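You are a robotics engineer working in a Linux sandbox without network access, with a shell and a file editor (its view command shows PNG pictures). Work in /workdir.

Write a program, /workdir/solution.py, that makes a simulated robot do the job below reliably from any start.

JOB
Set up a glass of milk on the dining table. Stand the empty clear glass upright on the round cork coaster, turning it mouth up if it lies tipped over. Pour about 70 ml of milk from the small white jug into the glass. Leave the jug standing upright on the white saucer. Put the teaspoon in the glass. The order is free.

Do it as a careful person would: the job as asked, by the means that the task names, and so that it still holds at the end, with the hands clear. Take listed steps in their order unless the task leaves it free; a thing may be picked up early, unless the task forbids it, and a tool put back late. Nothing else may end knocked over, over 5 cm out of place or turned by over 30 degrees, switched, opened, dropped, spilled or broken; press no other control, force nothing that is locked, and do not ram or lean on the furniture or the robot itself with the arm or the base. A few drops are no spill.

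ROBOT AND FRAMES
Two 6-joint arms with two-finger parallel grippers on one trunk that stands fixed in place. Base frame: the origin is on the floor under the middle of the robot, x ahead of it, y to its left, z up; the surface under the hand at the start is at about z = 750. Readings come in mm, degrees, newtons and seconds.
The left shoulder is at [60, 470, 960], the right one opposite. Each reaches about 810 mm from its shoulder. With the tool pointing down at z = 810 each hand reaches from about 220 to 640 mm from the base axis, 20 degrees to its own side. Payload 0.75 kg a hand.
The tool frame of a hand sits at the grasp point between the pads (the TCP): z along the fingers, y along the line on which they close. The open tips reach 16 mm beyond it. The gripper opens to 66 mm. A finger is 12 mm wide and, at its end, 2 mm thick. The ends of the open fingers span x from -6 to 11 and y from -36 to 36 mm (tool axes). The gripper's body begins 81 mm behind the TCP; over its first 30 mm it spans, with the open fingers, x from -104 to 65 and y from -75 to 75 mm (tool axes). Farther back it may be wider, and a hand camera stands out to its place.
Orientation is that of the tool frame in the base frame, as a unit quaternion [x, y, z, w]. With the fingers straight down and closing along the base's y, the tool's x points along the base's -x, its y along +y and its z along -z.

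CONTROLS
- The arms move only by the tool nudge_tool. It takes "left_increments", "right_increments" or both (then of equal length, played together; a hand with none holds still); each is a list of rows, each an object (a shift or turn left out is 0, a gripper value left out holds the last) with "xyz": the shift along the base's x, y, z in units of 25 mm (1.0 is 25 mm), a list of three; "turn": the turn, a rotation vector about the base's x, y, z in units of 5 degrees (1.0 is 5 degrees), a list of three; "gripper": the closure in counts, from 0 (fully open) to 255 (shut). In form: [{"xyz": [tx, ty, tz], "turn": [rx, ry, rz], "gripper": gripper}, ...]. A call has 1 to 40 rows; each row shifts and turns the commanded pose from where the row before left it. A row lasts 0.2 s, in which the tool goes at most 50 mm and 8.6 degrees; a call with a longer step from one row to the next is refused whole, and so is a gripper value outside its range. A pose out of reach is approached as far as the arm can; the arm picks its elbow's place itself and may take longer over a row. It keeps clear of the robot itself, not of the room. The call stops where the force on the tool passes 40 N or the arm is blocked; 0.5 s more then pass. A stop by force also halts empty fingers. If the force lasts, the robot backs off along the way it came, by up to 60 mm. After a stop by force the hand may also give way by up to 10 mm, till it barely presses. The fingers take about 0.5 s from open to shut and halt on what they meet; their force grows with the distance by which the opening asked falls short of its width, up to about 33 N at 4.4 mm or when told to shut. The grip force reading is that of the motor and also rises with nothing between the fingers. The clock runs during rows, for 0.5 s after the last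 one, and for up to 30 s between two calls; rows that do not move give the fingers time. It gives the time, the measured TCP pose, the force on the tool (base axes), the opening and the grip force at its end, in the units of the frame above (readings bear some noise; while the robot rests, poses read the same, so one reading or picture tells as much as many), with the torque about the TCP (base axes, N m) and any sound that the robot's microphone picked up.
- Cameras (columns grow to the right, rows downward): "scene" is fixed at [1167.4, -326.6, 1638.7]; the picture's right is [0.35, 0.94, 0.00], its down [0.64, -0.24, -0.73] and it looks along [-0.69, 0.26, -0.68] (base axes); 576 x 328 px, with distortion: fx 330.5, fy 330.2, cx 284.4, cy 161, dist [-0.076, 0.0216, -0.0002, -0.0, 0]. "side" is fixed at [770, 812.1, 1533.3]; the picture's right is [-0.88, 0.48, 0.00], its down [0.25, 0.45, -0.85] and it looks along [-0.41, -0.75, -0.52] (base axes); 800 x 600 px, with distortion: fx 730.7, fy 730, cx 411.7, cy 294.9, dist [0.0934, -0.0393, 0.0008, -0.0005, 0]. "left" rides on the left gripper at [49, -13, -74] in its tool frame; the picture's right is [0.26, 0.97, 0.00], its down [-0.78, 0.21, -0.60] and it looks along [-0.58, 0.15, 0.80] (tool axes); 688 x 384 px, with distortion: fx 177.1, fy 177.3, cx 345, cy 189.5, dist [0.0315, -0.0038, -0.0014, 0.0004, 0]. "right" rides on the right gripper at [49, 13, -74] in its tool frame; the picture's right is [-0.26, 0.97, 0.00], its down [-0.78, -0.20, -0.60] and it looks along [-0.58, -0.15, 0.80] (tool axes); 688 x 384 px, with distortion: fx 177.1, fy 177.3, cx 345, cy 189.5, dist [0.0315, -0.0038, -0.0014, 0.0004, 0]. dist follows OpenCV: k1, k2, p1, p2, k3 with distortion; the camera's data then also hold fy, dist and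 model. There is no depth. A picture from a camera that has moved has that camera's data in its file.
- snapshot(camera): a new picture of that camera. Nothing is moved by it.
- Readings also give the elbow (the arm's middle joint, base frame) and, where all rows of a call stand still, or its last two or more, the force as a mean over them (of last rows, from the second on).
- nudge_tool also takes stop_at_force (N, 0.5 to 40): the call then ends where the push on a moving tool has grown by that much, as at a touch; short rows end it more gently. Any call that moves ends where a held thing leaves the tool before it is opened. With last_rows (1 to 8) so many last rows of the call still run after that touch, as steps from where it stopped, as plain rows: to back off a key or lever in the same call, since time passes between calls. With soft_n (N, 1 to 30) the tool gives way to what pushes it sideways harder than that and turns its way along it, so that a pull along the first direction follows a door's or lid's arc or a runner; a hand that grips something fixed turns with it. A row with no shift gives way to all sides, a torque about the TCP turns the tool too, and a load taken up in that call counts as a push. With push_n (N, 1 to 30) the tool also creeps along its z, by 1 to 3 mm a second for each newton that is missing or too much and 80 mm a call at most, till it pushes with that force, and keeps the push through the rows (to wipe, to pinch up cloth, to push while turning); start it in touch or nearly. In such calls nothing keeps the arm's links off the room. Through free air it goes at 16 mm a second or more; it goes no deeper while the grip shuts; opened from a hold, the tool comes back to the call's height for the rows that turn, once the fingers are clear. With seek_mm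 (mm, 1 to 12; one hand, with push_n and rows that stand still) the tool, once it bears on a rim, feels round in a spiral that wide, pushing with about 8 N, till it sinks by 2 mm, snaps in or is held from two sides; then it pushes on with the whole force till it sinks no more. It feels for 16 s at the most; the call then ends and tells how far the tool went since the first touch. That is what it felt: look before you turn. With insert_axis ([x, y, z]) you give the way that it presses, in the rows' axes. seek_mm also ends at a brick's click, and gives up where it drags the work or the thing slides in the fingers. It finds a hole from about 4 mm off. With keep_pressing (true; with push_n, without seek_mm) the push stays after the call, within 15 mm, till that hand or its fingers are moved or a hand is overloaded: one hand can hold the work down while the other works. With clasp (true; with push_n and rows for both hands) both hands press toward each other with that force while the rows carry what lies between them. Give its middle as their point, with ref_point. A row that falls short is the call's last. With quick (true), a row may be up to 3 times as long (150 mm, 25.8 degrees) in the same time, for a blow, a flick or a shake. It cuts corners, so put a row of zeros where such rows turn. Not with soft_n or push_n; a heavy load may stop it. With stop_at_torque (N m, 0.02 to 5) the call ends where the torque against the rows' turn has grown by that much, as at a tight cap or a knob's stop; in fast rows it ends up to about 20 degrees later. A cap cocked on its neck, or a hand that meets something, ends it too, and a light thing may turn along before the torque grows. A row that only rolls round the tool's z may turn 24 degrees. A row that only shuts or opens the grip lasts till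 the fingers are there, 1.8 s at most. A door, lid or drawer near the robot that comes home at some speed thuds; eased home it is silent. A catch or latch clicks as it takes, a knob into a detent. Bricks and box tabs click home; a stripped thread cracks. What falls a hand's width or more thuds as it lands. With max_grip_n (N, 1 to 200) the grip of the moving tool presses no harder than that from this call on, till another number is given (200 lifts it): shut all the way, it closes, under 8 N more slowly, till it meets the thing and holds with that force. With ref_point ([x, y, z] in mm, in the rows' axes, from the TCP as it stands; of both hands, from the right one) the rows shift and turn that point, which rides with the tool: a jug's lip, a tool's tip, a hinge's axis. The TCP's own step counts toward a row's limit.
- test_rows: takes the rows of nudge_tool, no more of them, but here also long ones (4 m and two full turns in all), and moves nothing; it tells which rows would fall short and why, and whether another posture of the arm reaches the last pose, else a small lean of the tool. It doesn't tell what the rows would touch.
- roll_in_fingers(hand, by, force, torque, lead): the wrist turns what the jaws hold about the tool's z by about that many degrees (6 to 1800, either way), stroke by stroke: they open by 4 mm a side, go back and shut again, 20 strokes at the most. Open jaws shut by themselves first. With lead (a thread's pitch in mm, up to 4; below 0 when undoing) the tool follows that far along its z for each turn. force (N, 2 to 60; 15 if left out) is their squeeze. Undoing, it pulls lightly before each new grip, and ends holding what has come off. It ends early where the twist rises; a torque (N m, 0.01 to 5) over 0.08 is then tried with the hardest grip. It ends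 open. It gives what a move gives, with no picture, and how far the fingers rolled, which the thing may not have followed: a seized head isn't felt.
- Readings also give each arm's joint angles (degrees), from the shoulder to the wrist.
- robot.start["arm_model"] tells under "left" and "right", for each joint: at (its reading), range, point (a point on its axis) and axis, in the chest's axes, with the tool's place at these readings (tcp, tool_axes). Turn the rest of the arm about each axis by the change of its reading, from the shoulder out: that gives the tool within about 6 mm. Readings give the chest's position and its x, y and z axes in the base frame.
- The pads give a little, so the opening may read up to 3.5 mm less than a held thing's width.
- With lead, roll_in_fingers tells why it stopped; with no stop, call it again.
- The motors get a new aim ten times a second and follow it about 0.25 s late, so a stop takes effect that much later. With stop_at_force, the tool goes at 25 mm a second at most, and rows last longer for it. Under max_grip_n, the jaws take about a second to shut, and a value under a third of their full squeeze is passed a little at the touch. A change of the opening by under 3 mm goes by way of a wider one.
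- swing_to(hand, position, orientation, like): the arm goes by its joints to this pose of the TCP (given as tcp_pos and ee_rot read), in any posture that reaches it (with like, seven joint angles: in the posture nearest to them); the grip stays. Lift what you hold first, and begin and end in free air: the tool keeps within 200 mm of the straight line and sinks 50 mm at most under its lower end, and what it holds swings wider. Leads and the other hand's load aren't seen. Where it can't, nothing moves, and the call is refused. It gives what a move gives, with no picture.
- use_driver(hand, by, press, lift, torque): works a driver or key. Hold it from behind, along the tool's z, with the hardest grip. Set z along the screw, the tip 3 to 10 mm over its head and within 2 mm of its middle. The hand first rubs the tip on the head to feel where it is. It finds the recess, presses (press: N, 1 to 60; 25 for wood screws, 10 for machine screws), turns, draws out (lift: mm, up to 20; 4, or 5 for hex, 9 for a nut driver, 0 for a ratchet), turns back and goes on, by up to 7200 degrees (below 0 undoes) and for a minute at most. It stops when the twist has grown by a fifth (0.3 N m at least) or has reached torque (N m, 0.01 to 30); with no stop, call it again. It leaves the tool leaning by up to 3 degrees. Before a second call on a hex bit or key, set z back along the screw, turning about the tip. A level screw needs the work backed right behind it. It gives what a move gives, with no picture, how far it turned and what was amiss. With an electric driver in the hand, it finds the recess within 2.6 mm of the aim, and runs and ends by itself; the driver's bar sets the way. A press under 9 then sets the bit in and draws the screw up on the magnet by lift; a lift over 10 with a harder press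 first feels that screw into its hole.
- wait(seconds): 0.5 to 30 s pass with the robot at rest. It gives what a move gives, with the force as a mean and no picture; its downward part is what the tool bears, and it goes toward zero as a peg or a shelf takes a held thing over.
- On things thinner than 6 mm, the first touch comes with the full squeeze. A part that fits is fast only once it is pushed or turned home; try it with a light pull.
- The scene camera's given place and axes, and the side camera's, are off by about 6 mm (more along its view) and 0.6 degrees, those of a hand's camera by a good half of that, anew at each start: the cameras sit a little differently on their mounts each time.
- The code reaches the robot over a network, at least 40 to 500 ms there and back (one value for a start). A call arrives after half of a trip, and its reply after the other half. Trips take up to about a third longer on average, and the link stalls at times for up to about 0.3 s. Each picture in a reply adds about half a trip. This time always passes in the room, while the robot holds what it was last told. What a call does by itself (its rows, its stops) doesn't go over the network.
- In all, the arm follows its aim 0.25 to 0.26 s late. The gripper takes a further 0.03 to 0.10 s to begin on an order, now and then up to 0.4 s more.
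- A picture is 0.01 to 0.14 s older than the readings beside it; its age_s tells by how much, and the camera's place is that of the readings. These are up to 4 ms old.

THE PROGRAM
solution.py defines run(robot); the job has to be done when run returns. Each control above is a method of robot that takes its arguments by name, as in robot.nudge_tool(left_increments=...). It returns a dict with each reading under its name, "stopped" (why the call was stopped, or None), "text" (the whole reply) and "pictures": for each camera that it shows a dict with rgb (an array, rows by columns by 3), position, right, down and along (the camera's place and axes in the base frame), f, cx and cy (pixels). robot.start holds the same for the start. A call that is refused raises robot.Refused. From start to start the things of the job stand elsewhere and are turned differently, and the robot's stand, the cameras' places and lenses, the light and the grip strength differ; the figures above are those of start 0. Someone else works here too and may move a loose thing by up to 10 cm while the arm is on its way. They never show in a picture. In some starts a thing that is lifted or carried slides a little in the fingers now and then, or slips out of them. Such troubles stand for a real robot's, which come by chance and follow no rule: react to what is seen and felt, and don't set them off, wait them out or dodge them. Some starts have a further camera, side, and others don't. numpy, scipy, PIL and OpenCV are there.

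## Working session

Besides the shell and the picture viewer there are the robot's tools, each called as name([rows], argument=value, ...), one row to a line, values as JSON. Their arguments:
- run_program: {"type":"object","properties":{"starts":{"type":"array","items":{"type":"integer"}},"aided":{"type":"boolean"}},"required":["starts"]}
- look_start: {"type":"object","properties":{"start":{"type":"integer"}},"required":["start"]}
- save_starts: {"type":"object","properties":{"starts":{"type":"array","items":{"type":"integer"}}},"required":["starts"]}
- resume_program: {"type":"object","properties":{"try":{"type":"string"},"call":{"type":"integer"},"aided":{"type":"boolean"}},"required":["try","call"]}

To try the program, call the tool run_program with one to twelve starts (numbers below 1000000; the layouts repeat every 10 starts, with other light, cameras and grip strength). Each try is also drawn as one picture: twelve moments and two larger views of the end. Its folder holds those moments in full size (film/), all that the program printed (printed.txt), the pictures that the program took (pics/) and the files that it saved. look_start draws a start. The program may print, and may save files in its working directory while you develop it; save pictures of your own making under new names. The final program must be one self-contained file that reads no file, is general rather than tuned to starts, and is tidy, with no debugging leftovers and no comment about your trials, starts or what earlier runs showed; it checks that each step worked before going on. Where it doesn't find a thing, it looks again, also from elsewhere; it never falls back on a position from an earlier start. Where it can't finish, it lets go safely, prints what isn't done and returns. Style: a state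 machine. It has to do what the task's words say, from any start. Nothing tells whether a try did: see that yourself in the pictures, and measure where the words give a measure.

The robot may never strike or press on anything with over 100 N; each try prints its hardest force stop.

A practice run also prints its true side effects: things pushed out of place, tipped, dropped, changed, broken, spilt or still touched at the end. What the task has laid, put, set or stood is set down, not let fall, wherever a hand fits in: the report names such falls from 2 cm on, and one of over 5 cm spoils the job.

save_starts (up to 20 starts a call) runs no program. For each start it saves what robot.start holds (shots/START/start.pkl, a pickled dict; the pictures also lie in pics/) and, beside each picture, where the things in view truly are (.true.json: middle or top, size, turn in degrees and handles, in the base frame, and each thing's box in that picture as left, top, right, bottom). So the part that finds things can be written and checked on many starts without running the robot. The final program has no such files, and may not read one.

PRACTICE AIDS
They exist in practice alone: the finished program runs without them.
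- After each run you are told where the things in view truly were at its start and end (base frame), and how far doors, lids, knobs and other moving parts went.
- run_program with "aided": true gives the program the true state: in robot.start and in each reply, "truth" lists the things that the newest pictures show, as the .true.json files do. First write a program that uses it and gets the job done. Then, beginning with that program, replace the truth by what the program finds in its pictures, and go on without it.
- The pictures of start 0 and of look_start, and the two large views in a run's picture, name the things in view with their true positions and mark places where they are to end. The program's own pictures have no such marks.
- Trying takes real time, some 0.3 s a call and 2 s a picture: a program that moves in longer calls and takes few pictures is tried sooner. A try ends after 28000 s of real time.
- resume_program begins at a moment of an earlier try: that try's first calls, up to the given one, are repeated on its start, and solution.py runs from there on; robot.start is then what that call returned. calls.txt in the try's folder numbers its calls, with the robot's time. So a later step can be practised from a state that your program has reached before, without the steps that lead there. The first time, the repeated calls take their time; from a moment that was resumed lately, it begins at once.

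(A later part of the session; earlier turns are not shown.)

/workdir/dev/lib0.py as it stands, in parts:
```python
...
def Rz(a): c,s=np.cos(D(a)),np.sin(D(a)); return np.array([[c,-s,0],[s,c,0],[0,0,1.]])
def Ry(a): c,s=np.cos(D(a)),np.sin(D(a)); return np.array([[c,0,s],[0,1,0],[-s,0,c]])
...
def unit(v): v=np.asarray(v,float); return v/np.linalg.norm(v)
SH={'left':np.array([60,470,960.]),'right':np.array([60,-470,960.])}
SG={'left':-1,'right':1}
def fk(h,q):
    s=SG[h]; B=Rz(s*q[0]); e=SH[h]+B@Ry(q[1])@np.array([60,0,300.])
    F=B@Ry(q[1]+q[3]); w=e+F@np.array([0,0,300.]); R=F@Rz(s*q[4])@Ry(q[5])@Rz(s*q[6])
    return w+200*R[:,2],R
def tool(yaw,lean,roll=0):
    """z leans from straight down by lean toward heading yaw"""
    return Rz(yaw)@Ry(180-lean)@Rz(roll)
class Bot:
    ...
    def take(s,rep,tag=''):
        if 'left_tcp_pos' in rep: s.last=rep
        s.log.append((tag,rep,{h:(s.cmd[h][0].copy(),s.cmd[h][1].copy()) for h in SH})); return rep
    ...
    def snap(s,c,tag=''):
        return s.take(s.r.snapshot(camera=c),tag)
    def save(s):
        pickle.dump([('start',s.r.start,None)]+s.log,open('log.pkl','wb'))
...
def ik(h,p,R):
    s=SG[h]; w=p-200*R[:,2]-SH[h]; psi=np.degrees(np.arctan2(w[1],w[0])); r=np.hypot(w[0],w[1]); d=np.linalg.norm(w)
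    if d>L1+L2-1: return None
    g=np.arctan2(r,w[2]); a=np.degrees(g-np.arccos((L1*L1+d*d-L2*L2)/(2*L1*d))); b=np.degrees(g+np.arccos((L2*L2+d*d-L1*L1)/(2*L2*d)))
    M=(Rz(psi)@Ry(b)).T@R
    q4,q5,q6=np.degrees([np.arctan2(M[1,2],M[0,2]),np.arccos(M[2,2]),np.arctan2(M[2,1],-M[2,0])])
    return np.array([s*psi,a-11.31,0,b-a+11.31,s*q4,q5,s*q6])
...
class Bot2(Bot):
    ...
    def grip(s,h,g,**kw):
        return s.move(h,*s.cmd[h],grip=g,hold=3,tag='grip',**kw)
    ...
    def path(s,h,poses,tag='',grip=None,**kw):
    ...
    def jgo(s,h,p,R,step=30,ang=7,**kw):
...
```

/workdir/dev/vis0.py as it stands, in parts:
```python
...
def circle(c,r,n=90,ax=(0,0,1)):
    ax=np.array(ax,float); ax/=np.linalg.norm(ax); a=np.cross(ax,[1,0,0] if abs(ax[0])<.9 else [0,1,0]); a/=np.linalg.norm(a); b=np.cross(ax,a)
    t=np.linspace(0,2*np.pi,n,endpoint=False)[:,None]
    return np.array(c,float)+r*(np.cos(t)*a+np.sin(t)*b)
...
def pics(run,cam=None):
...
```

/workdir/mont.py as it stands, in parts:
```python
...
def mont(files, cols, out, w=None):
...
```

```bash
cd /workdir; cut -c1-230 runs/004_start1/printed.txt | head -42; python3 - <<'E'
import sys; sys.path.insert(0,'/workdir/dev')
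from lib0 import *; from vis0 import *
sys.path.insert(0,'/workdir'); from mont import mont
P=pics('/workdir/runs/004_start1',['right','left'])
mont([up(P[i]['rgb'][::-1,::-1],1,.7) for i in (3,4,5,6,7,8)],3,'/workdir/viz/a.png')
E
```

```text
[  38.36843367   37.61467552    0.           87.15422232   10.7419779
   72.78332883 -153.40633172]
 left t 3.3 cmd [330. 130. 900.] err [-5.7  4.9 -1. ] [ 0.1  0.7 -0. ] F [-9.2, 8.6, 3.5] T [-0.04, 0.24, -0.38] w 65.9 0.0 q [36.1, 9.9, 0.0, 123.2, 67.5, 38.5, -106.1] []
q goal [  35.   40.    0.   45.   10.  112. -150.]
 right path t 9.8 err [-5.8 -2.6  2.3] [-2.   1.4  0.2] q [35.0, 40.1, 0.0, 44.8, 9.2, 114.9, -149.5]
 right t 11.6 cmd [ 396.7 -178.5  886.6] err [ -2.9  -6.1 -13.1] [-2.6  2.5  0.2] F [19.1, 11.5, -3.0] T [-0.18, 0.29, 0.03] w 66.1 0.0 q [36.4, 37.2, 0.0, 73.5, 9.0, 90.5, -152.0] []
  fix right t 12.6 cmd [ 399.3 -172.9  898.3] err [ -3.5  -6.3 -14.9] [-2.8  2.6  0.3] F [15.9, 10.3, -2.8] T [-0.32, 0.22, 0.1] w 66.1 0.0 q [36.7, 35.6, 0.0, 73.7, 9.4, 89.4, -152.0] []
  fix right t 13.6 cmd [ 400.1 -172.3  901.2] err [ -3.4  -5.  -14.2] [-2.6  2.6  0.2] F [16.8, 12.8, -1.9] T [-0.32, 0.24, 0.06] w 66.1 0.1 q [36.7, 35.1, 0.0, 73.8, 9.8, 89.0, -152.1] []
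  fix right t 14.6 cmd [ 400.1 -173.3  900.8] err [ -4.1  -4.1 -13.1] [-2.6  2.9  0.4] F [18.2, 13.6, -2.6] T [-0.27, 0.22, -0.02] w 66.1 0.1 q [36.7, 34.9, 0.0, 74.0, 9.8, 88.9, -152.2] []
   ->resid [-0.7  1.1  1.1]
 right t 16.2 cmd [ 386.5 -175.   863.2] err [-2.2 -7.4 -8.5] [-2.5  2.5  0.1] F [14.5, 9.1, -1.3] T [-0.3, 0.22, 0.08] w 66.1 0.1 q [37.0, 34.8, 0.0, 80.8, 10.0, 81.8, -152.9] []
  fix right t 17.1 cmd [ 385.5 -172.9  858.1] err [-2.  -6.4 -4.9] [-2.   1.9  0.1] F [7.1, 3.9, 0.4] T [-0.29, 0.27, 0.16] w 66.1 0.0 q [37.3, 34.8, 0.0, 81.1, 10.2, 80.9, -152.9] []
  fix right t 18.1 cmd [ 385.1 -173.7  854.3] err [-1.8 -4.2 -1.6] [-1.4  1.3  0.1] F [6.5, 3.9, 0.9] T [-0.02, 0.22, 0.01] w 66.1 0.0 q [37.5, 34.8, 0.0, 81.1, 10.2, 80.6, -152.8] []
  fix right t 19.1 cmd [ 385.  -175.7  850.9] err [-2.  -2.1  1.6] [-1.   0.9  0.1] F [-2.7, -1.2, 1.1] T [0.17, -0.31, -0.08] w 66.1 0.2 q [37.6, 34.8, 0.0, 81.2, 10.1, 80.6, -152.7] []
   ->resid [-0.1  2.3  3.5]
 right t 21.8 cmd [ 368.  -177.8  804. ] err [ 0.  -3.3  4.9] [-1.   0.6 -0.1] F [3.5, 1.9, 5.5] T [-0.3, 0.29, 0.09] w 66.1 0.0 q [38.4, 36.6, 0.0, 87.4, 10.7, 72.4, -153.3] []
  fix right t 22.8 cmd [ 366.3 -178.8  797.7] err [-1.1 -3.   4.6] [-1.2  0.6  0.1] F [-0.4, -0.5, 4.3] T [-0.02, 0.2, -0.04] w 66.1 0.1 q [38.6, 37.4, 0.0, 87.5, 10.6, 72.3, -153.3] []
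   ->resid [-0.9  0.4  0.3]
grip right t 25.6 cmd [ 366.3 -178.8  797.7] err [-1.3 -3.6  3.4] [-1.3  0.6  0.1] F [1.7, -0.9, 5.4] T [-0.11, 0.12, -0.03] w 12.7 29.0 q [38.6, 37.5, 0.0, 87.7, 10.5, 72.1, -153.4] []
   TRUTH {'name': 'milk jug', 'centre': [319.0, -187.0, 800.0], 'size': [115.0, 75.0, 100.0], 'yaw': 8.0, 'tilt': 0, 'foot_top_z': [750.0, 851.0], 'handles': [[372.0, -179.0, 813.0]]}
 right t 28.4 cmd [ 366.3 -178.8  837.7] err [ -9.3  -7.6 -16.5] [-2.7  2.9  0.2] F [-1.7, -0.4, -11.1] T [0.31, -0.39, -0.08] w 12.6 28.8 q [38.7, 35.7, 0.0, 87.2, 10.5, 77.1, -152.6] []
   TRUTH {'name': 'milk jug', 'centre': [310.0, -189.0, 810.0], 'size': [115.0, 75.0, 100.0], 'yaw': 6.0, 'tilt': 15, 'foot_top_z': [746.0, 873.0], 'handles': [[358.0, -184.0, 837.0]]}
.7]
right_mean force: [0.53, 0.69, -9.62]
right_ft_torque: [0.16, -0.24, -0.06]
right_gripper_width: 12.6
right_grasp_force: 29.1
right_joint angles: [38.7, 35.3, 0.0, 86.8, 10.4, 77.2, -152.5]
right_elbow: [235.1, -331.8, 1169.4]
chest position: [-0.0, -0.0, 960.2]
chest axes: [[1.0, 0.0, 0.0], [0.0, 1.0, 0.0], [0.0, 0.0, 1.0]]
   TRUTH {'name': 'milk jug', 'centre': [312.0, -188.0, 811.0], 'size': [115.0, 75.0, 100.0], 'yaw': 6.0, 'tilt': 18, 'foot_top_z': [746.0, 877.0], 'handles': [[359.0, -183.0, 840.0]]}
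 right t 44.3 cmd [ 366.3 -178.8  867.7] err [ -4.7  -5.7 -11.8] [-3.   2.7 -0.4] F [11.9, 12.0, -7.4] T [-0.24, 0.24, -0.07] w 12.7 29.4 q [46.4, 18.5, 0.0, 106.6, -8.2, 50.1, -135.4] []
   TRUTH {'name': 'milk jug', 'centre': [335.0, -186.0, 812.0], 'size': [115.0, 75.0, 100.0], 'yaw': 6.0, 'tilt': 63, 'foot_top_z': [738.0, 886.0], 'handles': [[347.0, -185.0, 866.0]]}
 right t 49.0 cmd [ 366.3 -178.8  837.7] err [ 1.  -1.2 16.8] [-0.6 -0.6 -0.1] F [-10.7, -8.2, 16.6] T [-0.06, -0.37, -0.08] w 12.7 28.6 q [38.7, 31.7, 0.0, 86.0, 10.1, 78.0, -151.8] []
   TRUTH {'name': 'milk jug', 'centre': [337.0, -182.0, 811.0], 'size': [115.0, 75.0, 100.0], 'yaw': 9.0, 'tilt': 67, 'foot_top_z': [737.0, 884.0], 'handles': [[345.0, -179.0, 865.0]]}
 right t 51.6 cmd [ 366.3 -178.8  817.7] err [ 6.9  0.5 27.8] [ 0.3 -1.8 -0.6] F [7.2, 1.2, 28.1] T [-0.56, 0.34, -0.06] w 13.1 28.9 q [38.4, 32.5, 0.0, 86.4, 10.2, 75.4, -152.1] []
   TRUTH {'name': 'milk jug', 'centre': [342.0, -181.0, 812.0], 'size': [115.0, 75.0, 100.0], 'yaw': 12.0, 'tilt': 62, 'foot_top_z': [737.0, 887.0], 'handles': [[354.0, -178.0, 866.0]]}
 right t 53.0 cmd [ 366.3 -178.8  809.7] err [ 7.9  0.9 31.5] [ 0.7 -2.2 -0.1] F [7.3, 1.2, 32.2] T [-0.56, 0.28, 0.13] w 14.2 29.7 q [38.3, 32.8, 0.0, 86.6, 10.2, 74.4, -152.8] []
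   TRUTH {'name': 'milk jug', 'centre': [343.0, -181.0, 812.0], 'size': [115.0, 75.0, 100.0], 'yaw': 13.0, 'tilt': 62, 'foot_top_z': [737.0, 888.0], 'handles': [[356.0, -177.0, 866.0]]}
 right t 54.2 cmd [ 366.3 -178.8  805.7] err [ 7.8  1.8 31.5] [ 0.9 -2.  -0.2] F [1.7, -1.8, 30.0] T [-0.46, 0.3, 0.1] w 14.9 29.6 q [38.3, 33.3, 0.0, 86.7, 10.5, 73.9, -153.0] []
   TRUTH {'name': 'milk jug', 'centre': [342.0, -180.0, 812.0], 'size': [115.0, 75.0, 100.0], 'yaw': 15.0, 'tilt': 62, 'foot_top_z': [736.0, 889.0], 'handles': [[355.0, -174.0, 866.0]]}
```

View /workdir/viz/a.png

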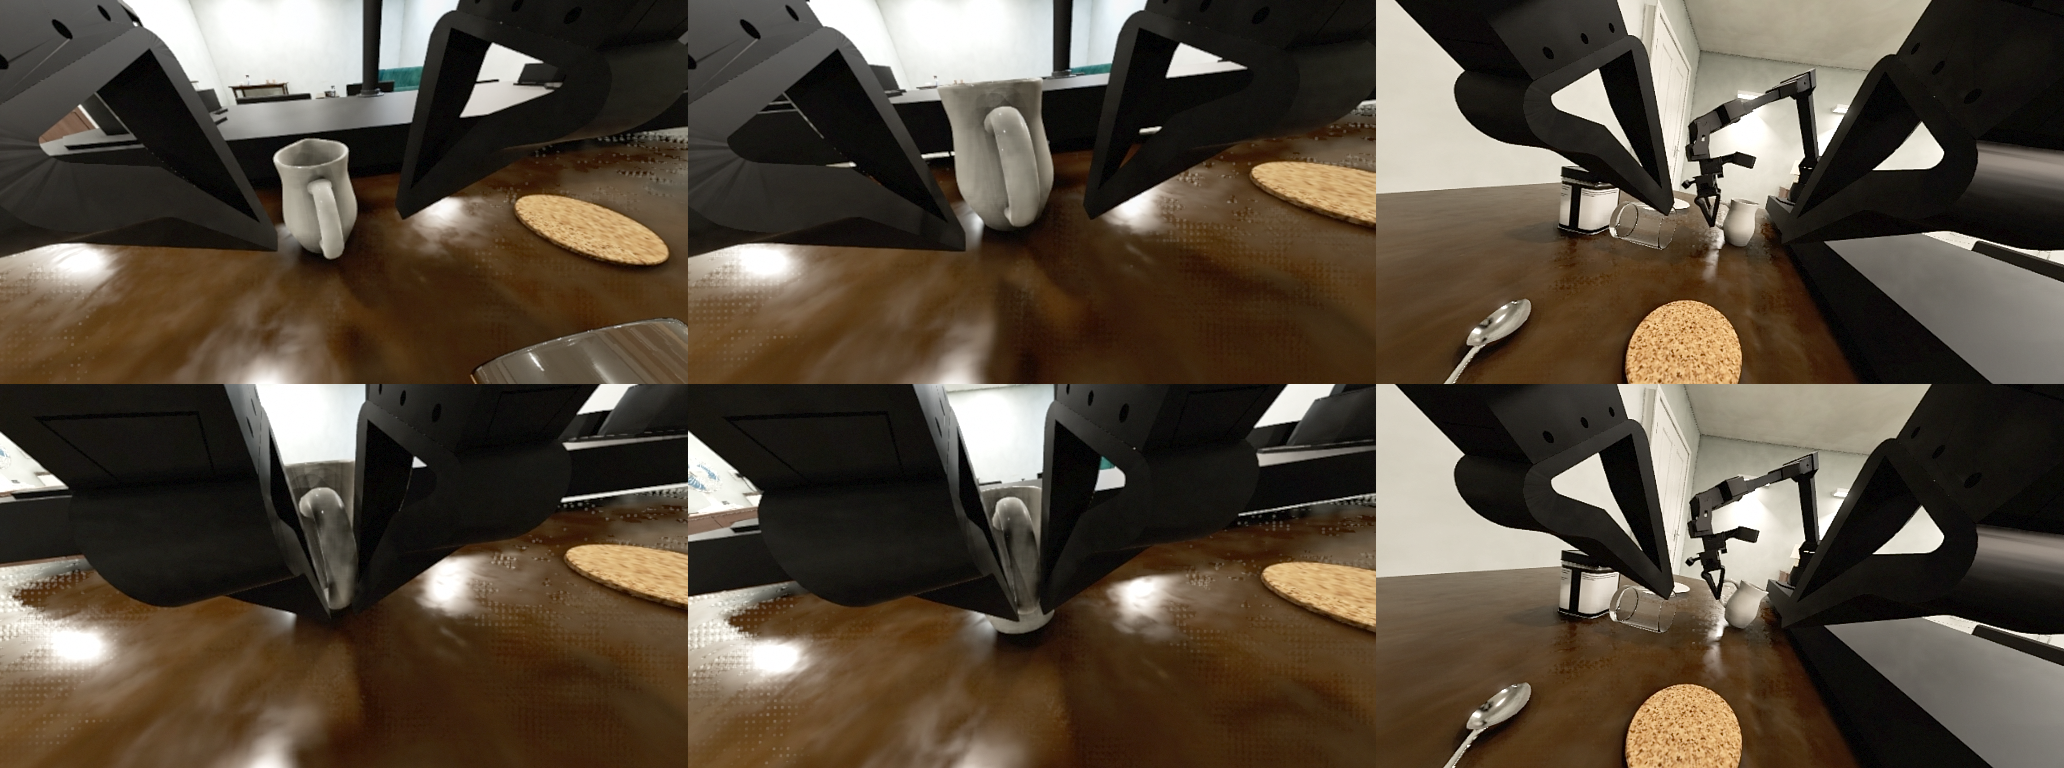

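```bash
cd /workdir; cat > dev/e3.py <<'E'
def run(robot):
    b=Bot2(robot)
    rng=np.random.default_rng(int(robot.start['right_tcp_pos'][0]*10))
    for h in ('right','left'):
        s=SG[h]
        for k in range(16):
            while True:
                p=np.array([rng.uniform(300,600),-s*rng.uniform(-50,350),rng.uniform(960,1080)])
                look=np.array([450,-120,760])+rng.normal(0,60,3)*[1,1,0]
                R=tool(rng.uniform(-180,180),rng.uniform(0,55),rng.uniform(-180,180))
                along=R@np.array([-.58,-.15*s,.8]); q=ik(h,p,R)
                if q is None or along@unit(look-p+74*R[:,2])<.9: continue
                if abs(q[4])<150 and 20<q[5]<115 and abs(q[6])<160 and q[1]<60 and 20<q[3]<150: break
            b.jgo(h,p+[0,0,0],R,tag='pose'); b.snap(h)
            if k%2==0:
                d=rng.normal(0,1,3); d=unit(d)*4
                for i in (1,2,3,4,3,2,1,0): 
                    if ik(h,p+d*i,R) is not None: b.path(h,[(p+d*i,R)],tag='step')
                b.take(robot.wait(seconds=3),'wait')
        b.jgo(h,[300,-s*470,1170],tool(0,0))
        b.jgo(h,[450,-s*470,1170],tool(0,50)); b.snap(h,'cal')
        for g in (64,128,192,255,0): b.grip(h,g); b.snap(h,'cal')
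        b.jgo(h,[300,-s*470,1170],tool(0,0))
    b.save()
E
cat dev/lib0.py dev/e3.py > solution.py
```

```text
(no output)
```

run_program(starts=[1,24,36], aided=true)

```text
start 1: the program ran to its end; ended at 360 s after 236 calls; force stops 0; side effects: none; picture: runs/005_start1/film.png
truly, at the start (base frame, mm): tumbler middle [479.0, -86.0, 788.0], turned 82.0 degrees; coaster top [339.0, 80.0, 756.0], turned 164.0 degrees; milk jug middle [319.0, -188.0, 800.0], turned 7.0 degrees; saucer top [542.0, -344.0, 756.0], turned -27.0 degrees; teaspoon middle [466.0, 147.0, 757.0], turned -60.0 degrees; lid middle [600.0, -100.0, 857.0], turned 0.0 degrees
truly, at the end (base frame, mm): tumbler middle [479.0, -86.0, 788.0], turned 82.0 degrees; coaster top [339.0, 80.0, 756.0], turned 164.0 degrees; milk jug middle [319.0, -188.0, 800.0], turned 7.0 degrees; saucer top [542.0, -344.0, 756.0], turned -27.0 degrees; teaspoon middle [466.0, 147.0, 757.0], turned -60.0 degrees
 0.0, 67.5, 0.8, 90.6, -93.4]
q goal [  13.   27.    0.   69.   17.   98. -134.]
pose left path t 322.8 err [-1.9 -0.7 -1.9] [0.3 0.9 0.3] q [12.8, 27.3, 0.0, 69.4, 17.4, 98.2, -133.8]
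step left path t 324.2 err [-0.7  1.8 -2. ] [0.1 0.9 0.3] q [12.8, 27.4, 0.0, 69.4, 17.7, 98.2, -133.8]
step left path t 325.2 err [-0.5  2.4 -1.7] [0.1 1.  0.2] q [13.2, 27.4, 0.0, 69.3, 17.7, 98.2, -133.4]
step left path t 326.2 err [-0.5  2.1 -1.7] [0.2 1.2 0.1] q [13.8, 27.4, 0.0, 69.4, 17.8, 98.2, -133.0]
step left path t 327.2 err [-0.3  1.9 -1.6] [0.2 1.2 0.1] q [14.2, 27.4, 0.0, 69.4, 18.0, 98.1, -132.5]
step left path t 328.2 err [-1.2 -0.8 -2.2] [0.1 1.2 0.3] q [14.1, 27.4, 0.0, 69.4, 18.0, 98.0, -132.6]
step left path t 329.2 err [-1.4 -1.5 -2.1] [-0.   1.1  0.3] q [13.7, 27.4, 0.0, 69.4, 18.0, 98.1, -133.0]
step left path t 330.2 err [-2.5 -1.2 -2.1] [-0.1  1.4  0.3] q [13.1, 27.4, 0.0, 69.4, 17.9, 98.4, -133.4]
step left path t 331.2 err [-2.6 -0.4 -1.9] [-0.   1.3  0.3] q [12.6, 27.4, 0.0, 69.3, 17.8, 98.5, -133.9]
q goal [ 60.  32.   0.  62.  -7.  89. -61.]
pose left path t 338.2 err [-1.8  4.5 -2.1] [0.2 1.2 0. ] q [60.0, 31.3, 0.0, 62.5, -6.5, 89.1, -61.1]
q goal [ -0. -19.   0.  88.  -0. 111.  -0.]
 left path t 343.6 err [ 6.4 -1.  -3.3] [ 0.5  0.5 -0.5] q [0.6, -17.6, 0.0, 87.6, -0.4, 110.5, -0.1]
q goal [ -0. -23.   0. 105.  -0.  47.  -0.]
 left path t 346.1 err [ 3.5 -1.6 -8. ] [-0.2  1.5 -0.2] q [0.2, -21.5, 0.0, 105.1, 0.1, 48.0, 0.0]
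grip left t 348.4 cmd [ 450.  470. 1170.] err [ 3.2 -0.7 -8.2] [ 0.1  1.5 -0.2] F [11.2, 0.9, 6.9] T [-0.11, 0.47, -0.02] w 48.8 0.1 q [0.2, -21.5, 0.0, 105.1, -0.2, 47.9, 0.0] []
grip left t 350.6 cmd [ 450.  470. 1170.] err [ 3.5 -1.6 -7.6] [-0.2  1.2 -0.2] F [9.8, -2.2, 6.1] T [0.11, 0.45, 0.01] w 33.1 0.0 q [0.2, -21.6, 0.0, 105.2, 0.1, 47.6, 0.0] []
grip left t 352.9 cmd [ 450.  470. 1170.] err [ 3.3 -1.6 -7.7] [-0.2  1.2 -0.2] F [10.9, -1.0, 4.2] T [0.1, 0.1, 0.03] w 15.9 0.1 q [0.1, -21.6, 0.0, 105.3, 0.2, 47.6, -0.1] []
grip left t 355.1 cmd [ 450.  470. 1170.] err [ 3.  -1.6 -7.8] [-0.3  1.2 -0.2] F [9.9, -2.0, 4.9] T [0.05, 0.12, 0.02] w 0.1 22.5 q [0.1, -21.7, 0.0, 105.3, 0.2, 47.6, -0.1] []
grip left t 357.5 cmd [ 450.  470. 1170.] err [ 2.7 -1.1 -7.5] [-0.3  1.2 -0.2] F [4.4, -0.9, -3.8] T [0.11, -0.12, 0.06] w 66.1 0.0 q [0.0, -21.7, 0.0, 105.3, 0.4, 47.6, -0.4] []
q goal [ -0. -19.   0.  88.  -0. 111.  -0.]
 left path t 360.3 err [-1.  -0.3  0.5] [ 0.2 -0.6  0.2] q [0.2, -19.4, 0.0, 88.3, -0.2, 110.4, 0.4]

start 24: the program ran to its end; ended at 387 s after 240 calls; force stops 0; side effects: none; picture: runs/005_start24/film.png
truly, at the start (base frame, mm): tumbler middle [479.0, -86.0, 788.0], turned 82.0 degrees; coaster top [313.0, -30.0, 756.0], turned 45.0 degrees; milk jug middle [311.0, -177.0, 800.0], turned 97.0 degrees; saucer top [536.0, -406.0, 756.0], turned 51.0 degrees; teaspoon middle [443.0, 161.0, 757.0], turned -173.0 degrees; lid middle [600.0, -100.0, 857.0], turned 0.0 degrees
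truly, at the end (base frame, mm): tumbler middle [479.0, -86.0, 788.0], turned 82.0 degrees; coaster top [313.0, -30.0, 756.0], turned 45.0 degrees; milk jug middle [311.0, -177.0, 800.0], turned 97.0 degrees; saucer top [536.0, -406.0, 756.0], turned 51.0 degrees; teaspoon middle [443.0, 161.0, 757.0], turned -173.0 degrees
 0.1 -4.9] [ 0.3  0.7 -0.5] q [23.3, 7.4, 0.0, 94.5, 14.1, 46.1, -80.7]
q goal [29.  2.  0. 99. 29. 72.  9.]
pose left path t 351.9 err [  2.8  -0.4 -11. ] [0.8 0.7 0.3] q [29.2, 3.6, 0.0, 99.3, 28.8, 71.0, 8.8]
step left path t 353.3 err [ 0.7  0.1 -9.5] [0.9 0.9 0.2] q [29.8, 3.5, 0.0, 99.3, 28.8, 71.1, 9.3]
step left path t 354.2 err [ 0.5  0.2 -7.8] [0.7 0.6 0.1] q [30.3, 3.5, 0.0, 99.4, 28.8, 70.6, 9.6]
step left path t 355.2 err [-0.1 -0.4 -6.2] [0.6 0.5 0.2] q [31.0, 3.5, 0.0, 99.4, 28.8, 70.0, 10.1]
step left path t 356.1 err [-0.8 -0.  -4.7] [0.5 0.4 0.1] q [31.6, 3.5, 0.0, 99.5, 28.8, 69.6, 10.6]
step left path t 357.1 err [-0.9 -2.  -6.6] [0.6 0.5 0.4] q [31.3, 3.4, 0.0, 99.5, 28.8, 69.7, 10.6]
step left path t 358.1 err [-0.8 -2.2 -8.4] [0.6 0.6 0.3] q [30.8, 3.4, 0.0, 99.6, 28.8, 70.1, 10.2]
step left path t 359.0 err [ -0.5  -1.9 -10.2] [0.7 0.9 0.3] q [30.1, 3.4, 0.0, 99.6, 28.8, 70.6, 9.7]
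step left path t 360.0 err [ -0.5  -1.6 -11.8] [1.  1.1 0.4] q [29.5, 3.4, 0.0, 99.6, 28.8, 71.1, 9.3]
q goal [ 33.  15.   0.  84.  19.  70. -57.]
pose left path t 366.7 err [-4.4  2.3 -4.2] [-0.   1.2  0.4] q [33.4, 14.7, 0.0, 85.6, 19.9, 69.5, -57.2]
q goal [ -0. -19.   0.  88.  -0. 111.  -0.]
 left path t 370.9 err [ 4.3 -3.4 -2.8] [-0.3  0.  -0.7] q [0.6, -18.3, 0.0, 88.1, 0.3, 110.1, -0.1]
q goal [ -0. -23.   0. 105.  -0.  47.  -0.]
 left path t 373.2 err [ 2.2 -1.4 -7.9] [ 0.   1.4 -0.1] q [0.3, -21.7, 0.0, 105.3, -0.2, 47.8, 0.2]
grip left t 375.4 cmd [ 450.  470. 1170.] err [ 2.3 -1.8 -8.1] [-0.2  1.2 -0.2] F [11.9, -0.9, 7.2] T [0.1, 0.32, 0.02] w 49.0 0.1 q [0.3, -21.8, 0.0, 105.5, 0.0, 47.5, 0.2] []
grip left t 377.5 cmd [ 450.  470. 1170.] err [ 2.8 -1.6 -8.2] [-0.2  1.  -0.2] F [11.7, 0.5, 7.8] T [-0.07, 0.39, -0.01] w 33.1 0.1 q [0.3, -21.9, 0.0, 105.8, 0.0, 47.0, 0.2] []
grip left t 379.6 cmd [ 450.  470. 1170.] err [ 2.  -1.2 -8.9] [-0.1  1.1 -0. ] F [6.1, -0.7, -0.5] T [0.07, -0.13, 0.0] w 16.1 0.0 q [0.2, -21.9, 0.0, 105.8, 0.0, 47.3, 0.1] []
grip left t 381.8 cmd [ 450.  470. 1170.] err [ 2.  -1.2 -8.3] [ 0.   1.  -0.1] F [7.5, 1.8, 0.5] T [-0.1, -0.32, -0.01] w 0.0 20.1 q [0.2, -21.9, 0.0, 105.8, -0.1, 47.1, 0.1] []
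grip left t 384.5 cmd [ 450.  470. 1170.] err [ 1.6 -1.1 -8.5] [ 0.   1.1 -0.1] F [-5.0, -0.5, -4.9] T [0.11, -0.27, 0.04] w 65.7 0.0 q [0.2, -22.0, 0.0, 105.8, -0.1, 47.3, 0.1] []
q goal [ -0. -19.   0.  88.  -0. 111.  -0.]
 left path t 387.3 err [-1.2 -1.  -1.2] [ 0.  -0.6 -0.1] q [0.2, -19.4, 0.0, 88.7, 0.0, 110.2, 0.1]

start 36: the program ran to its end; ended at 330 s after 238 calls; force stops 0; side effects: none; picture: runs/005_start36/film.png
truly, at the start (base frame, mm): tumbler middle [479.0, -86.0, 788.0], turned 82.0 degrees; coaster top [338.0, 3.0, 756.0], turned -60.0 degrees; milk jug middle [362.0, -296.0, 800.0], turned 108.0 degrees; saucer top [543.0, -270.0, 756.0], turned -91.0 degrees; teaspoon middle [578.0, 70.0, 757.0], turned 74.0 degrees
truly, at the end (base frame, mm): tumbler middle [479.0, -86.0, 788.0], turned 82.0 degrees; coaster top [338.0, 3.0, 756.0], turned -60.0 degrees; milk jug middle [362.0, -296.0, 800.0], turned 108.0 degrees; saucer top [543.0, -270.0, 756.0], turned -91.0 degrees; teaspoon middle [578.0, 70.0, 757.0], turned 74.0 degrees
-2.4] [-0.1  1.5  0.5] q [36.7, 14.4, 0.0, 82.3, -7.2, 86.0, -78.8]
q goal [48. 27.  0. 73. 51. 56.  9.]
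pose left path t 294.4 err [-1.2  3.2 -7.7] [ 1.1 -0.1  0. ] q [47.7, 27.2, 0.0, 74.3, 50.3, 55.6, 9.4]
step left path t 295.3 err [ 0.9  0.8 -8.4] [0.9 0.1 0.3] q [48.1, 27.2, 0.0, 74.3, 50.5, 55.0, 9.7]
step left path t 296.0 err [  1.8   0.  -13. ] [1.2 0.4 0.3] q [48.4, 27.2, 0.0, 74.7, 50.5, 54.8, 10.0]
step left path t 296.8 err [  1.   -0.5 -18.6] [1.5 1.  0.4] q [48.8, 27.2, 0.0, 75.4, 50.5, 54.5, 10.3]
step left path t 297.5 err [  1.2  -1.1 -23.1] [1.9 1.3 0.2] q [49.2, 27.2, 0.0, 75.9, 50.5, 54.2, 10.5]
step left path t 298.3 err [ -2.2  -1.  -21.5] [1.9 1.2 0.4] q [49.2, 27.2, 0.0, 75.9, 50.5, 54.2, 10.5]
step left path t 299.1 err [ -1.8   0.4 -18.7] [1.7 1.  0.6] q [48.7, 27.2, 0.0, 75.7, 50.5, 54.2, 10.3]
step left path t 299.8 err [ -1.7   0.6 -12.9] [1.3 0.6 0.6] q [48.4, 27.2, 0.0, 75.1, 50.5, 54.5, 10.1]
step left path t 300.6 err [-1.8  0.5 -7. ] [0.7 0.1 0.6] q [48.0, 27.2, 0.0, 74.3, 50.5, 54.8, 9.9]
q goal [ 46. -10.   0. 115. -42.  52. -90.]
pose left path t 309.8 err [-0.7 -2.9 -8.8] [0.4 2.2 0.3] q [46.2, -8.1, 0.0, 114.3, -40.4, 53.0, -90.7]
q goal [ -0. -19.   0.  88.  -0. 111.  -0.]
 left path t 315.6 err [ 3.8 -0.9 -6.6] [ 0.2  1.  -0.3] q [0.4, -18.0, 0.0, 88.6, -0.2, 110.4, -0.1]
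q goal [ -0. -23.   0. 105.  -0.  47.  -0.]
 left path t 317.8 err [ 2.4 -1.2 -7.9] [0.  1.5 0. ] q [0.2, -21.6, 0.0, 105.2, -0.1, 48.0, 0.2]
grip left t 319.8 cmd [ 450.  470. 1170.] err [ 2.6 -1.2 -7.7] [0.  1.1 0. ] F [8.6, 0.2, 4.6] T [-0.08, 0.36, -0.02] w 49.1 0.1 q [0.2, -21.8, 0.0, 105.5, -0.1, 47.5, 0.2] []
grip left t 321.5 cmd [ 450.  470. 1170.] err [ 2.5 -1.1 -7.8] [0.  1.1 0. ] F [7.8, -0.3, 5.5] T [-0.07, 0.43, 0.02] w 33.0 0.1 q [0.2, -21.8, 0.0, 105.5, -0.1, 47.5, 0.2] []
grip left t 323.1 cmd [ 450.  470. 1170.] err [ 2.3 -1.1 -7.8] [0.  1.1 0. ] F [8.4, 0.5, 4.5] T [-0.05, 0.39, -0.03] w 15.8 0.0 q [0.2, -21.8, 0.0, 105.5, -0.1, 47.5, 0.2] []
grip left t 324.8 cmd [ 450.  470. 1170.] err [ 2.2 -1.  -7.9] [0.  1.1 0. ] F [7.0, 0.0, 5.1] T [-0.11, 0.43, 0.0] w 0.2 20.1 q [0.2, -21.9, 0.0, 105.6, -0.1, 47.4, 0.2] []
grip left t 327.5 cmd [ 450.  470. 1170.] err [ 2.2 -1.  -8.1] [0.  1.1 0. ] F [2.3, -1.4, 1.5] T [0.09, 0.21, 0.05] w 66.1 0.1 q [0.2, -21.9, 0.0, 105.6, -0.1, 47.4, 0.1] []
q goal [ -0. -19.   0.  88.  -0. 111.  -0.]
 left path t 329.7 err [-0.5 -0.5 -1. ] [ 0.1 -0.7  0. ] q [0.2, -19.4, 0.0, 88.7, -0.1, 110.0, 0.1]
```

```bash
cd /workdir; python3 -c "import matplotlib; print(matplotlib.__version__)"; cat > dev/plot.py <<'E'
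import numpy as np, cv2
def scatter(sets,w=520,h=300,title='',lines=False):
    im=np.full((h,w,3),255,np.uint8)
    X=np.concatenate([np.ravel(s[0]) for s in sets]); Y=np.concatenate([np.ravel(s[1]) for s in sets])
    x0,x1,y0,y1=X.min(),X.max()+1e-9,Y.min(),Y.max()+1e-9
    f=lambda x,y:(int(45+(x-x0)/(x1-x0)*(w-55)),int(h-20-(y-y0)/(y1-y0)*(h-40)))
    def ticks(a,b):
        st=10**np.floor(np.log10((b-a)/4)); st*= 5 if (b-a)/st>20 else 2 if (b-a)/st>8 else 1
        return np.arange(np.ceil(a/st)*st,b,st)
    for t in ticks(x0,x1): cv2.line(im,f(t,y0),f(t,y1),(220,220,220)); cv2.putText(im,'%.4g'%t,(f(t,y0)[0]-10,h-5),0,.35,(0,0,0))
    for t in ticks(y0,y1): cv2.line(im,f(x0,t),f(x1,t),(220,220,220)); cv2.putText(im,'%.4g'%round(t,6),(2,f(x0,t)[1]+3),0,.35,(0,0,0))
    cols=[(0,0,220),(220,0,0),(0,150,0),(0,150,220),(180,0,180),(120,120,0),(0,0,0),(130,130,130),(255,120,120),(60,90,140)]
    for k,s in enumerate(sets):
        P=[f(x,y) for x,y in zip(np.ravel(s[0]),np.ravel(s[1]))]
        for p in P: cv2.circle(im,p,2,cols[k%10],-1)
        if lines:
            for a,b in zip(P,P[1:]): cv2.line(im,a,b,cols[k%10])
    cv2.putText(im,title,(60,12),0,.45,(0,0,0))
    return im
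E
python3 - <<'E'
import sys; sys.path.insert(0,'/workdir/dev')
from lib0 import *; from plot import *
sys.path.insert(0,'/workdir'); from mont import mont
rows=[]
for ri,run in enumerate(['005_start1','005_start24','005_start36']):
    L=pickle.load(open(f'/workdir/runs/{run}/log.pkl','rb'))
    for h in SH:
        prev=None;pc=None
        for tag,rep,cmd in L[1:]:
            if 'left_tcp_pos' not in rep: continue
            qm=np.array(rep[h+'_joint angles']); qc=ik(h,*cmd[h])
            if prev is not None and np.abs(qc-pc).max()>.05:
                p,R=fk(h,qm); w=p-200*R[:,2]; e=np.array(rep[h+'_elbow'])
                u=Rz(SG[h]*qm[0])[:,0]; hc=w+110*R[:,2]
                t1=(hc-SH[h])@u*.5+(w-SH[h])@u*.25+(e-SH[h])@u*.25; t3=(hc-e)@u*.6+(w-e)@u*.4
                F=Rz(SG[h]*qm[0])@Ry(qm[1]+qm[3]); t4=np.cross(R[:,2],[0,0,-1])@F[:,2]*SG[h]; t5=np.cross(R[:,2],[0,0,-1])@(F@Rz(SG[h]*qm[4]))[:,1]
                rows.append((ri,h,tag,qc-qm,qm-prev,[t1,t1,0,t3,t4,t5,R[2,0]]))
            prev=qm;pc=qc
ims=[]
for j in (0,1,3,4,5,6):
    sets=[]
    for sg in (1,-1):
        for tg in ('pose','step'):
            s=[(r[5][j],r[3][j]) for r in rows if r[4][j]*sg>.25 and r[2]==tg]; sets.append(np.array(s).T)
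    sets.append(np.array([(r[5][j],r[3][j]) for r in rows if abs(r[4][j])<.25 and r[2]=='step']).T)
    ims.append(scatter(sets,title=f'j{j} cmd-meas: red/blue moving+ (pose/step), green/orange moving-'))
mont(ims,3,'/workdir/viz/a.png')
E
```

```text
Traceback (most recent call last):
  File "<string>", line 1, in <module>
    import matplotlib; print(matplotlib.__version__)
    ^^^^^^^^^^^^^^^^^
ModuleNotFoundError: No module named 'matplotlib'
```

View /workdir/viz/a.png

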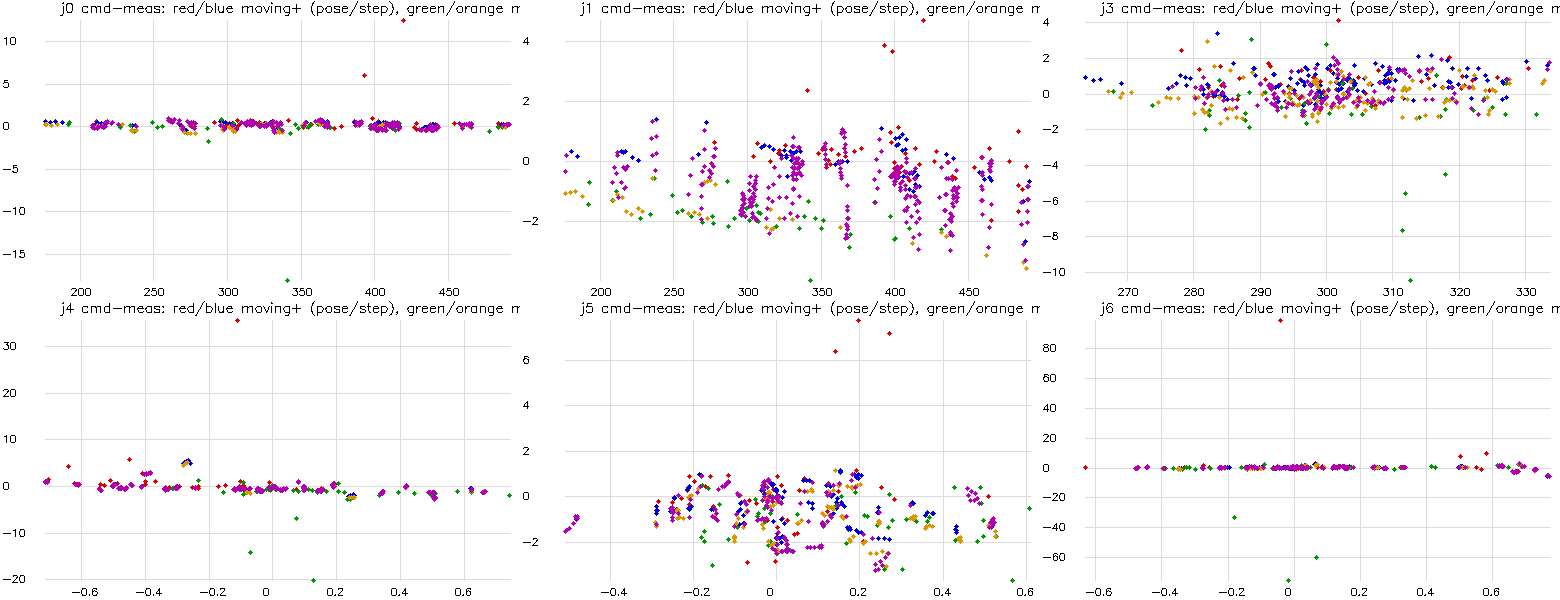

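```bash
cd /workdir; python3 - <<'E'
import sys; sys.path.insert(0,'/workdir/dev')
from lib0 import *
np.set_printoptions(suppress=True,linewidth=200,precision=1)
for ri,run in enumerate(['005_start1','005_start24','005_start36']):
    L=pickle.load(open(f'/workdir/runs/{run}/log.pkl','rb'))
    n=0; pt=0
    prev={h:np.array(L[0][1][h+'_joint angles']) for h in SH}; pc={h:None for h in SH}
    for tag,rep,cmd in L[1:]:
        if 'left_tcp_pos' not in rep: continue
        for h in SH:
            qm=np.array(rep[h+'_joint angles']); qc=ik(h,*cmd[h])
            if np.abs(qc-qm).max()>5 and tag=='pose': print(run,h,tag,rep['time_s'],'from',prev[h],'cmd',qc,'e',qc-qm,rep['stopped'],[ (k,v) for k,v in rep.items() if 'short' in k or 'note' in k], rep['text'][:150] if not rep['text'].startswith('time') else '')
            if ri==0 and h=='right' and n<42: n+=1; print('   ',tag,round(rep['time_s']-pt,1),'dcmd',(qc-pc[h]) if pc[h] is not None else 0,'dq',qm-prev[h],'e',qc-qm)
            prev[h]=qm; pc[h]=qc
        pt=rep['time_s']
E
```

```text
    pose 1.9 dcmd 0 dq [ -4.8   7.    0.    9.8  -1.5 -12.3 -40. ] e [ 0.2  0.8  0.  -0.  -0.9 -0.4 -0.1]
    step 1.4 dcmd [ 0.5  0.1  0.  -0.1  0.  -0.   0.5] dq [ 0.2  0.   0.   0.3  0.  -0.4  0. ] e [ 0.5  0.9  0.  -0.4 -0.8  0.   0.4]
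    step 1.0 dcmd [ 0.5  0.1  0.  -0.1  0.   0.   0.5] dq [0.6 0.  0.  0.1 0.  0.  0.6] e [ 0.4  1.1  0.  -0.6 -0.8  0.   0.3]
    step 1.0 dcmd [ 0.5  0.1  0.  -0.1  0.   0.   0.5] dq [0.4 0.2 0.  0.  0.  0.  0.5] e [ 0.5  1.   0.  -0.8 -0.7  0.   0.3]
    step 1.2 dcmd [ 0.5  0.2  0.  -0.1  0.   0.   0.5] dq [ 0.5  0.2  0.   0.   0.  -0.1  0.5] e [ 0.5  1.   0.  -0.9 -0.7  0.1  0.3]
    step 1.0 dcmd [-0.5 -0.2  0.   0.1 -0.  -0.  -0.5] dq [-0.1  0.   0.   0.   0.   0.  -0.1] e [ 0.1  0.8  0.  -0.8 -0.7  0.1 -0.1]
    step 0.9 dcmd [-0.5 -0.1  0.   0.1 -0.  -0.  -0.5] dq [-0.7  0.1  0.  -0.1  0.   0.  -0.6] e [ 0.3  0.6  0.  -0.5 -0.8  0.1  0. ]
    step 1.0 dcmd [-0.5 -0.1  0.   0.1 -0.  -0.  -0.5] dq [-0.4  0.   0.   0.1  0.   0.  -0.6] e [ 0.2  0.4  0.  -0.5 -0.8  0.1  0.1]
    step 1.0 dcmd [-0.5 -0.1  0.   0.1 -0.   0.  -0.5] dq [-0.5  0.   0.  -0.1  0.   0.  -0.5] e [ 0.2  0.3  0.  -0.3 -0.9  0.1  0.1]
    wait 3.8 dcmd [0. 0. 0. 0. 0. 0. 0.] dq [-0.1  0.   0.   0.   0.   0.1  0. ] e [ 0.3  0.3  0.  -0.3 -0.9  0.   0.1]
    pose 2.6 dcmd [  0.3 -14.9   0.   34.9  -7.7 -17.3 -55. ] dq [ -0.3 -12.8   0.   33.2  -7.5 -15.5 -55.4] e [ 0.8 -1.8  0.   1.4 -1.1 -1.8  0.5]
    pose 8.4 dcmd [-26.6   3.4   0.    3.6  52.8 -45.3 175.8] dq [-25.6   1.1   0.    4.5  48.9 -46.  178.4] e [-0.2  0.5  0.   0.5  2.8 -1.1 -2.1]
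    step 1.4 dcmd [ 0.4 -0.4  0.   0.7  0.1 -0.6  0.1] dq [ 0.1  0.   0.   0.7  0.3 -0.8  0. ] e [ 0.1  0.1  0.   0.5  2.6 -0.9 -2.1]
    step 1.0 dcmd [ 0.4 -0.4  0.   0.7  0.1 -0.6  0.1] dq [ 0.5  0.   0.   0.6  0.  -0.4  0.4] e [ 0.1 -0.2  0.   0.7  2.7 -1.  -2.4]
    step 1.0 dcmd [ 0.4 -0.3  0.   0.7  0.1 -0.6  0.1] dq [ 0.5  0.   0.   0.7  0.  -0.7  0.2] e [ 0.  -0.6  0.   0.7  2.8 -0.9 -2.5]
    step 1.0 dcmd [ 0.4 -0.3  0.   0.7  0.1 -0.6  0.1] dq [ 0.4  0.   0.   0.9  0.  -0.5  0. ] e [ 0.1 -0.9  0.   0.5  2.9 -0.9 -2.4]
    step 1.0 dcmd [-0.4  0.3  0.  -0.7 -0.1  0.6 -0.1] dq [0.  0.  0.  0.1 0.  0.  0.1] e [-0.4 -0.6  0.  -0.3  2.8 -0.4 -2.6]
    step 1.0 dcmd [-0.4  0.3  0.  -0.7 -0.1  0.6 -0.1] dq [-0.3  0.   0.  -0.7  0.   0.5  0. ] e [-0.5 -0.2  0.  -0.3  2.7 -0.3 -2.7]
    step 0.9 dcmd [-0.4  0.4  0.  -0.7 -0.1  0.6 -0.1] dq [-0.4  0.   0.  -0.6  0.   0.5  0. ] e [-0.6  0.1  0.  -0.5  2.6 -0.3 -2.8]
    step 1.0 dcmd [-0.4  0.4  0.  -0.7 -0.1  0.6 -0.1] dq [-0.5  0.   0.  -0.8  0.   0.6  0. ] e [-0.5  0.5  0.  -0.4  2.5 -0.3 -2.8]
    wait 3.8 dcmd [0. 0. 0. 0. 0. 0. 0.] dq [-0.1  0.   0.  -0.2  0.   0.   0. ] e [-0.4  0.5  0.  -0.2  2.5 -0.3 -2.8]
    pose 8.5 dcmd [  23.4   -7.8    0.    -9.5  -55.8   41.8 -194.4] dq [  22.5   -5.4    0.   -10.3  -52.2   43.2 -197.4] e [ 0.5 -1.9  0.   0.6 -1.1 -1.7  0.2]
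    pose 2.6 dcmd [-11.3   8.8   0.   -7.2  32.5   4.3  21.8] dq [-11.1   6.6   0.   -6.5  31.7   3.7  21.4] e [ 0.3  0.3  0.  -0.1 -0.3 -1.   0.6]
    step 1.4 dcmd [-0.4  0.5  0.  -0.4 -0.   0.  -0.4] dq [-0.4  0.6  0.  -0.2  0.2  0.   0. ] e [ 0.3  0.2  0.  -0.3 -0.5 -1.   0.2]
    step 1.0 dcmd [-0.4  0.5  0.  -0.4 -0.   0.  -0.4] dq [-0.4  0.5  0.  -0.4  0.   0.  -0.4] e [ 0.4  0.2  0.  -0.3 -0.5 -1.   0.2]
    step 0.9 dcmd [-0.4  0.5  0.  -0.4 -0.   0.  -0.4] dq [-0.2  0.7  0.  -0.6  0.   0.  -0.3] e [ 0.2  0.   0.  -0.2 -0.5 -1.   0.1]
    step 1.0 dcmd [-0.4  0.5  0.  -0.4 -0.   0.  -0.4] dq [-0.4  0.3  0.  -0.2  0.1  0.  -0.3] e [ 0.2  0.3  0.  -0.4 -0.6 -0.9 -0. ]
    step 1.0 dcmd [ 0.4 -0.5  0.   0.4  0.  -0.   0.4] dq [ 0.   0.1  0.  -0.1  0.   0.   0. ] e [ 0.6 -0.4  0.   0.1 -0.6 -1.   0.4]
    step 1.0 dcmd [ 0.4 -0.5  0.   0.4  0.  -0.   0.4] dq [0.4 0.  0.  0.1 0.  0.  0.3] e [ 0.6 -0.9  0.   0.5 -0.6 -1.   0.5]
    step 1.0 dcmd [ 0.4 -0.5  0.   0.4  0.  -0.   0.4] dq [0.3 0.  0.  0.4 0.  0.  0.4] e [ 0.6 -1.4  0.   0.5 -0.6 -1.   0.5]
    step 1.0 dcmd [ 0.4 -0.5  0.   0.4  0.  -0.   0.4] dq [ 0.5 -0.2  0.   0.4  0.   0.   0.4] e [ 0.5 -1.7  0.   0.5 -0.6 -1.   0.5]
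    wait 3.8 dcmd [0. 0. 0. 0. 0. 0. 0.] dq [ 0.  -0.2  0.   0.2  0.   0.   0. ] e [ 0.5 -1.5  0.   0.3 -0.6 -1.   0.5]
    pose 3.0 dcmd [-21.2  38.    0.  -44.7   4.7   5.2 -90.8] dq [-20.5  38.2   0.  -47.2   3.6   7.  -89.2] e [-0.1 -1.7  0.   2.8  0.5 -2.9 -1.2]
    pose 4.2 dcmd [ 42.  -25.4   0.   37.9 -22.3 -12.6 125.9] dq [ 41.2 -25.7   0.   40.6 -20.6 -14.7 123.7] e [ 0.6 -1.4  0.   0.1 -1.2 -0.7  1. ]
    step 1.4 dcmd [ 0.2  0.7  0.  -1.2 -0.   0.5  0.3] dq [ 0.4 -0.1  0.  -0.1 -0.1  0.   0.7] e [ 0.5 -0.6  0.  -1.  -1.1 -0.2  0.6]
    step 1.0 dcmd [ 0.2  0.7  0.  -1.2 -0.   0.5  0.3] dq [ 0.2  0.   0.  -1.   0.   0.3  0.3] e [ 0.5  0.   0.  -1.2 -1.1  0.   0.5]
    step 1.0 dcmd [ 0.2  0.7  0.  -1.2 -0.   0.5  0.3] dq [ 0.2  0.   0.  -1.3  0.   0.6  0.2] e [ 0.5  0.7  0.  -1.2 -1.1 -0.   0.6]
    step 1.0 dcmd [ 0.2  0.7  0.  -1.3 -0.   0.6  0.2] dq [ 0.2  0.3  0.  -0.9  0.   0.3  0.2] e [ 0.6  1.1  0.  -1.5 -1.1  0.2  0.6]
    step 1.0 dcmd [-0.2 -0.7  0.   1.3  0.  -0.6 -0.2] dq [0.  0.1 0.  0.3 0.  0.  0. ] e [ 0.3  0.3  0.  -0.6 -1.1 -0.3  0.4]
    step 1.0 dcmd [-0.2 -0.7  0.   1.2  0.  -0.5 -0.3] dq [ 0.   0.   0.   1.3  0.  -0.6  0. ] e [ 0.1 -0.4  0.  -0.6 -1.1 -0.3  0.1]
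    step 0.9 dcmd [-0.2 -0.7  0.   1.2  0.  -0.5 -0.3] dq [-0.3 -0.1  0.   1.   0.  -0.4 -0.2] e [ 0.2 -0.9  0.  -0.4 -1.1 -0.4  0.1]
    step 1.0 dcmd [-0.2 -0.7  0.   1.2  0.  -0.5 -0.3] dq [-0.2 -0.2  0.   1.   0.  -0.5 -0.3] e [ 0.1 -1.4  0.  -0.2 -1.1 -0.4  0.1]
005_start24 right pose 5.2 from [ 49.5   6.8   0.   59.    0.  114.8  49.4] cmd [ 42.1  -2.3   0.  124.6  71.6  20.3  82.5] e [-0.7 -0.7  0.   0.4  6.2  0.3 -6.3] None [] 
005_start24 right pose 50.5 from [  57.3    7.9    0.   104.5  -61.2   49.9 -141.2] cmd [  3.7  11.6   0.   86.9  43.3  67.5 155.7] e [-18.    2.4   0.   -7.6  35.8   7.2  98.8] None [] 
005_start24 right pose 64.5 from [  4.   11.5   0.   86.4  41.4  68.5 156.8] cmd [  50.1   29.4    0.    68.9  -28.4   60.8 -136.4] e [ 12.6   4.7   0.   -4.5 -20.1  -3.2 -74.8] None [] 
005_start24 left pose 223.6 from [ 49.4   9.2   0.   91.1   4.2  80.2 -53.9] cmd [ 20.4   0.6   0.  125.9  79.1  32.5 136.6] e [-1.7 -2.2  0.   2.5  5.8 -3.   7.4] None [] 
005_start24 left pose 234.0 from [ 20.7   2.4   0.  124.9  76.7  33.3 138.5] cmd [ 25.4  24.6   0.   62.6  -9.9  82.5 -83.3] e [  1.    3.7   0.  -10.4 -14.1   7.8 -32.7] None [] 
005_start36 right pose 80.2 from [ 23.7   4.6   0.   93.3  17.5  51.4 153.1] cmd [  50.6   24.4    0.    63.3  -11.    88.8 -146.5] e [  6.    3.9   0.   -5.6  -6.8   6.4 -59.5] None [] 
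005_start36 left pose 192.8 from [ 28.1  42.5   0.   44.6   7.2  70.6 -90.8] cmd [ 14.2   6.6   0.  105.5  61.4  53.1 140.4] e [-0.8 -4.   0.   4.2  4.3 -2.2 10. ] None [] 
```

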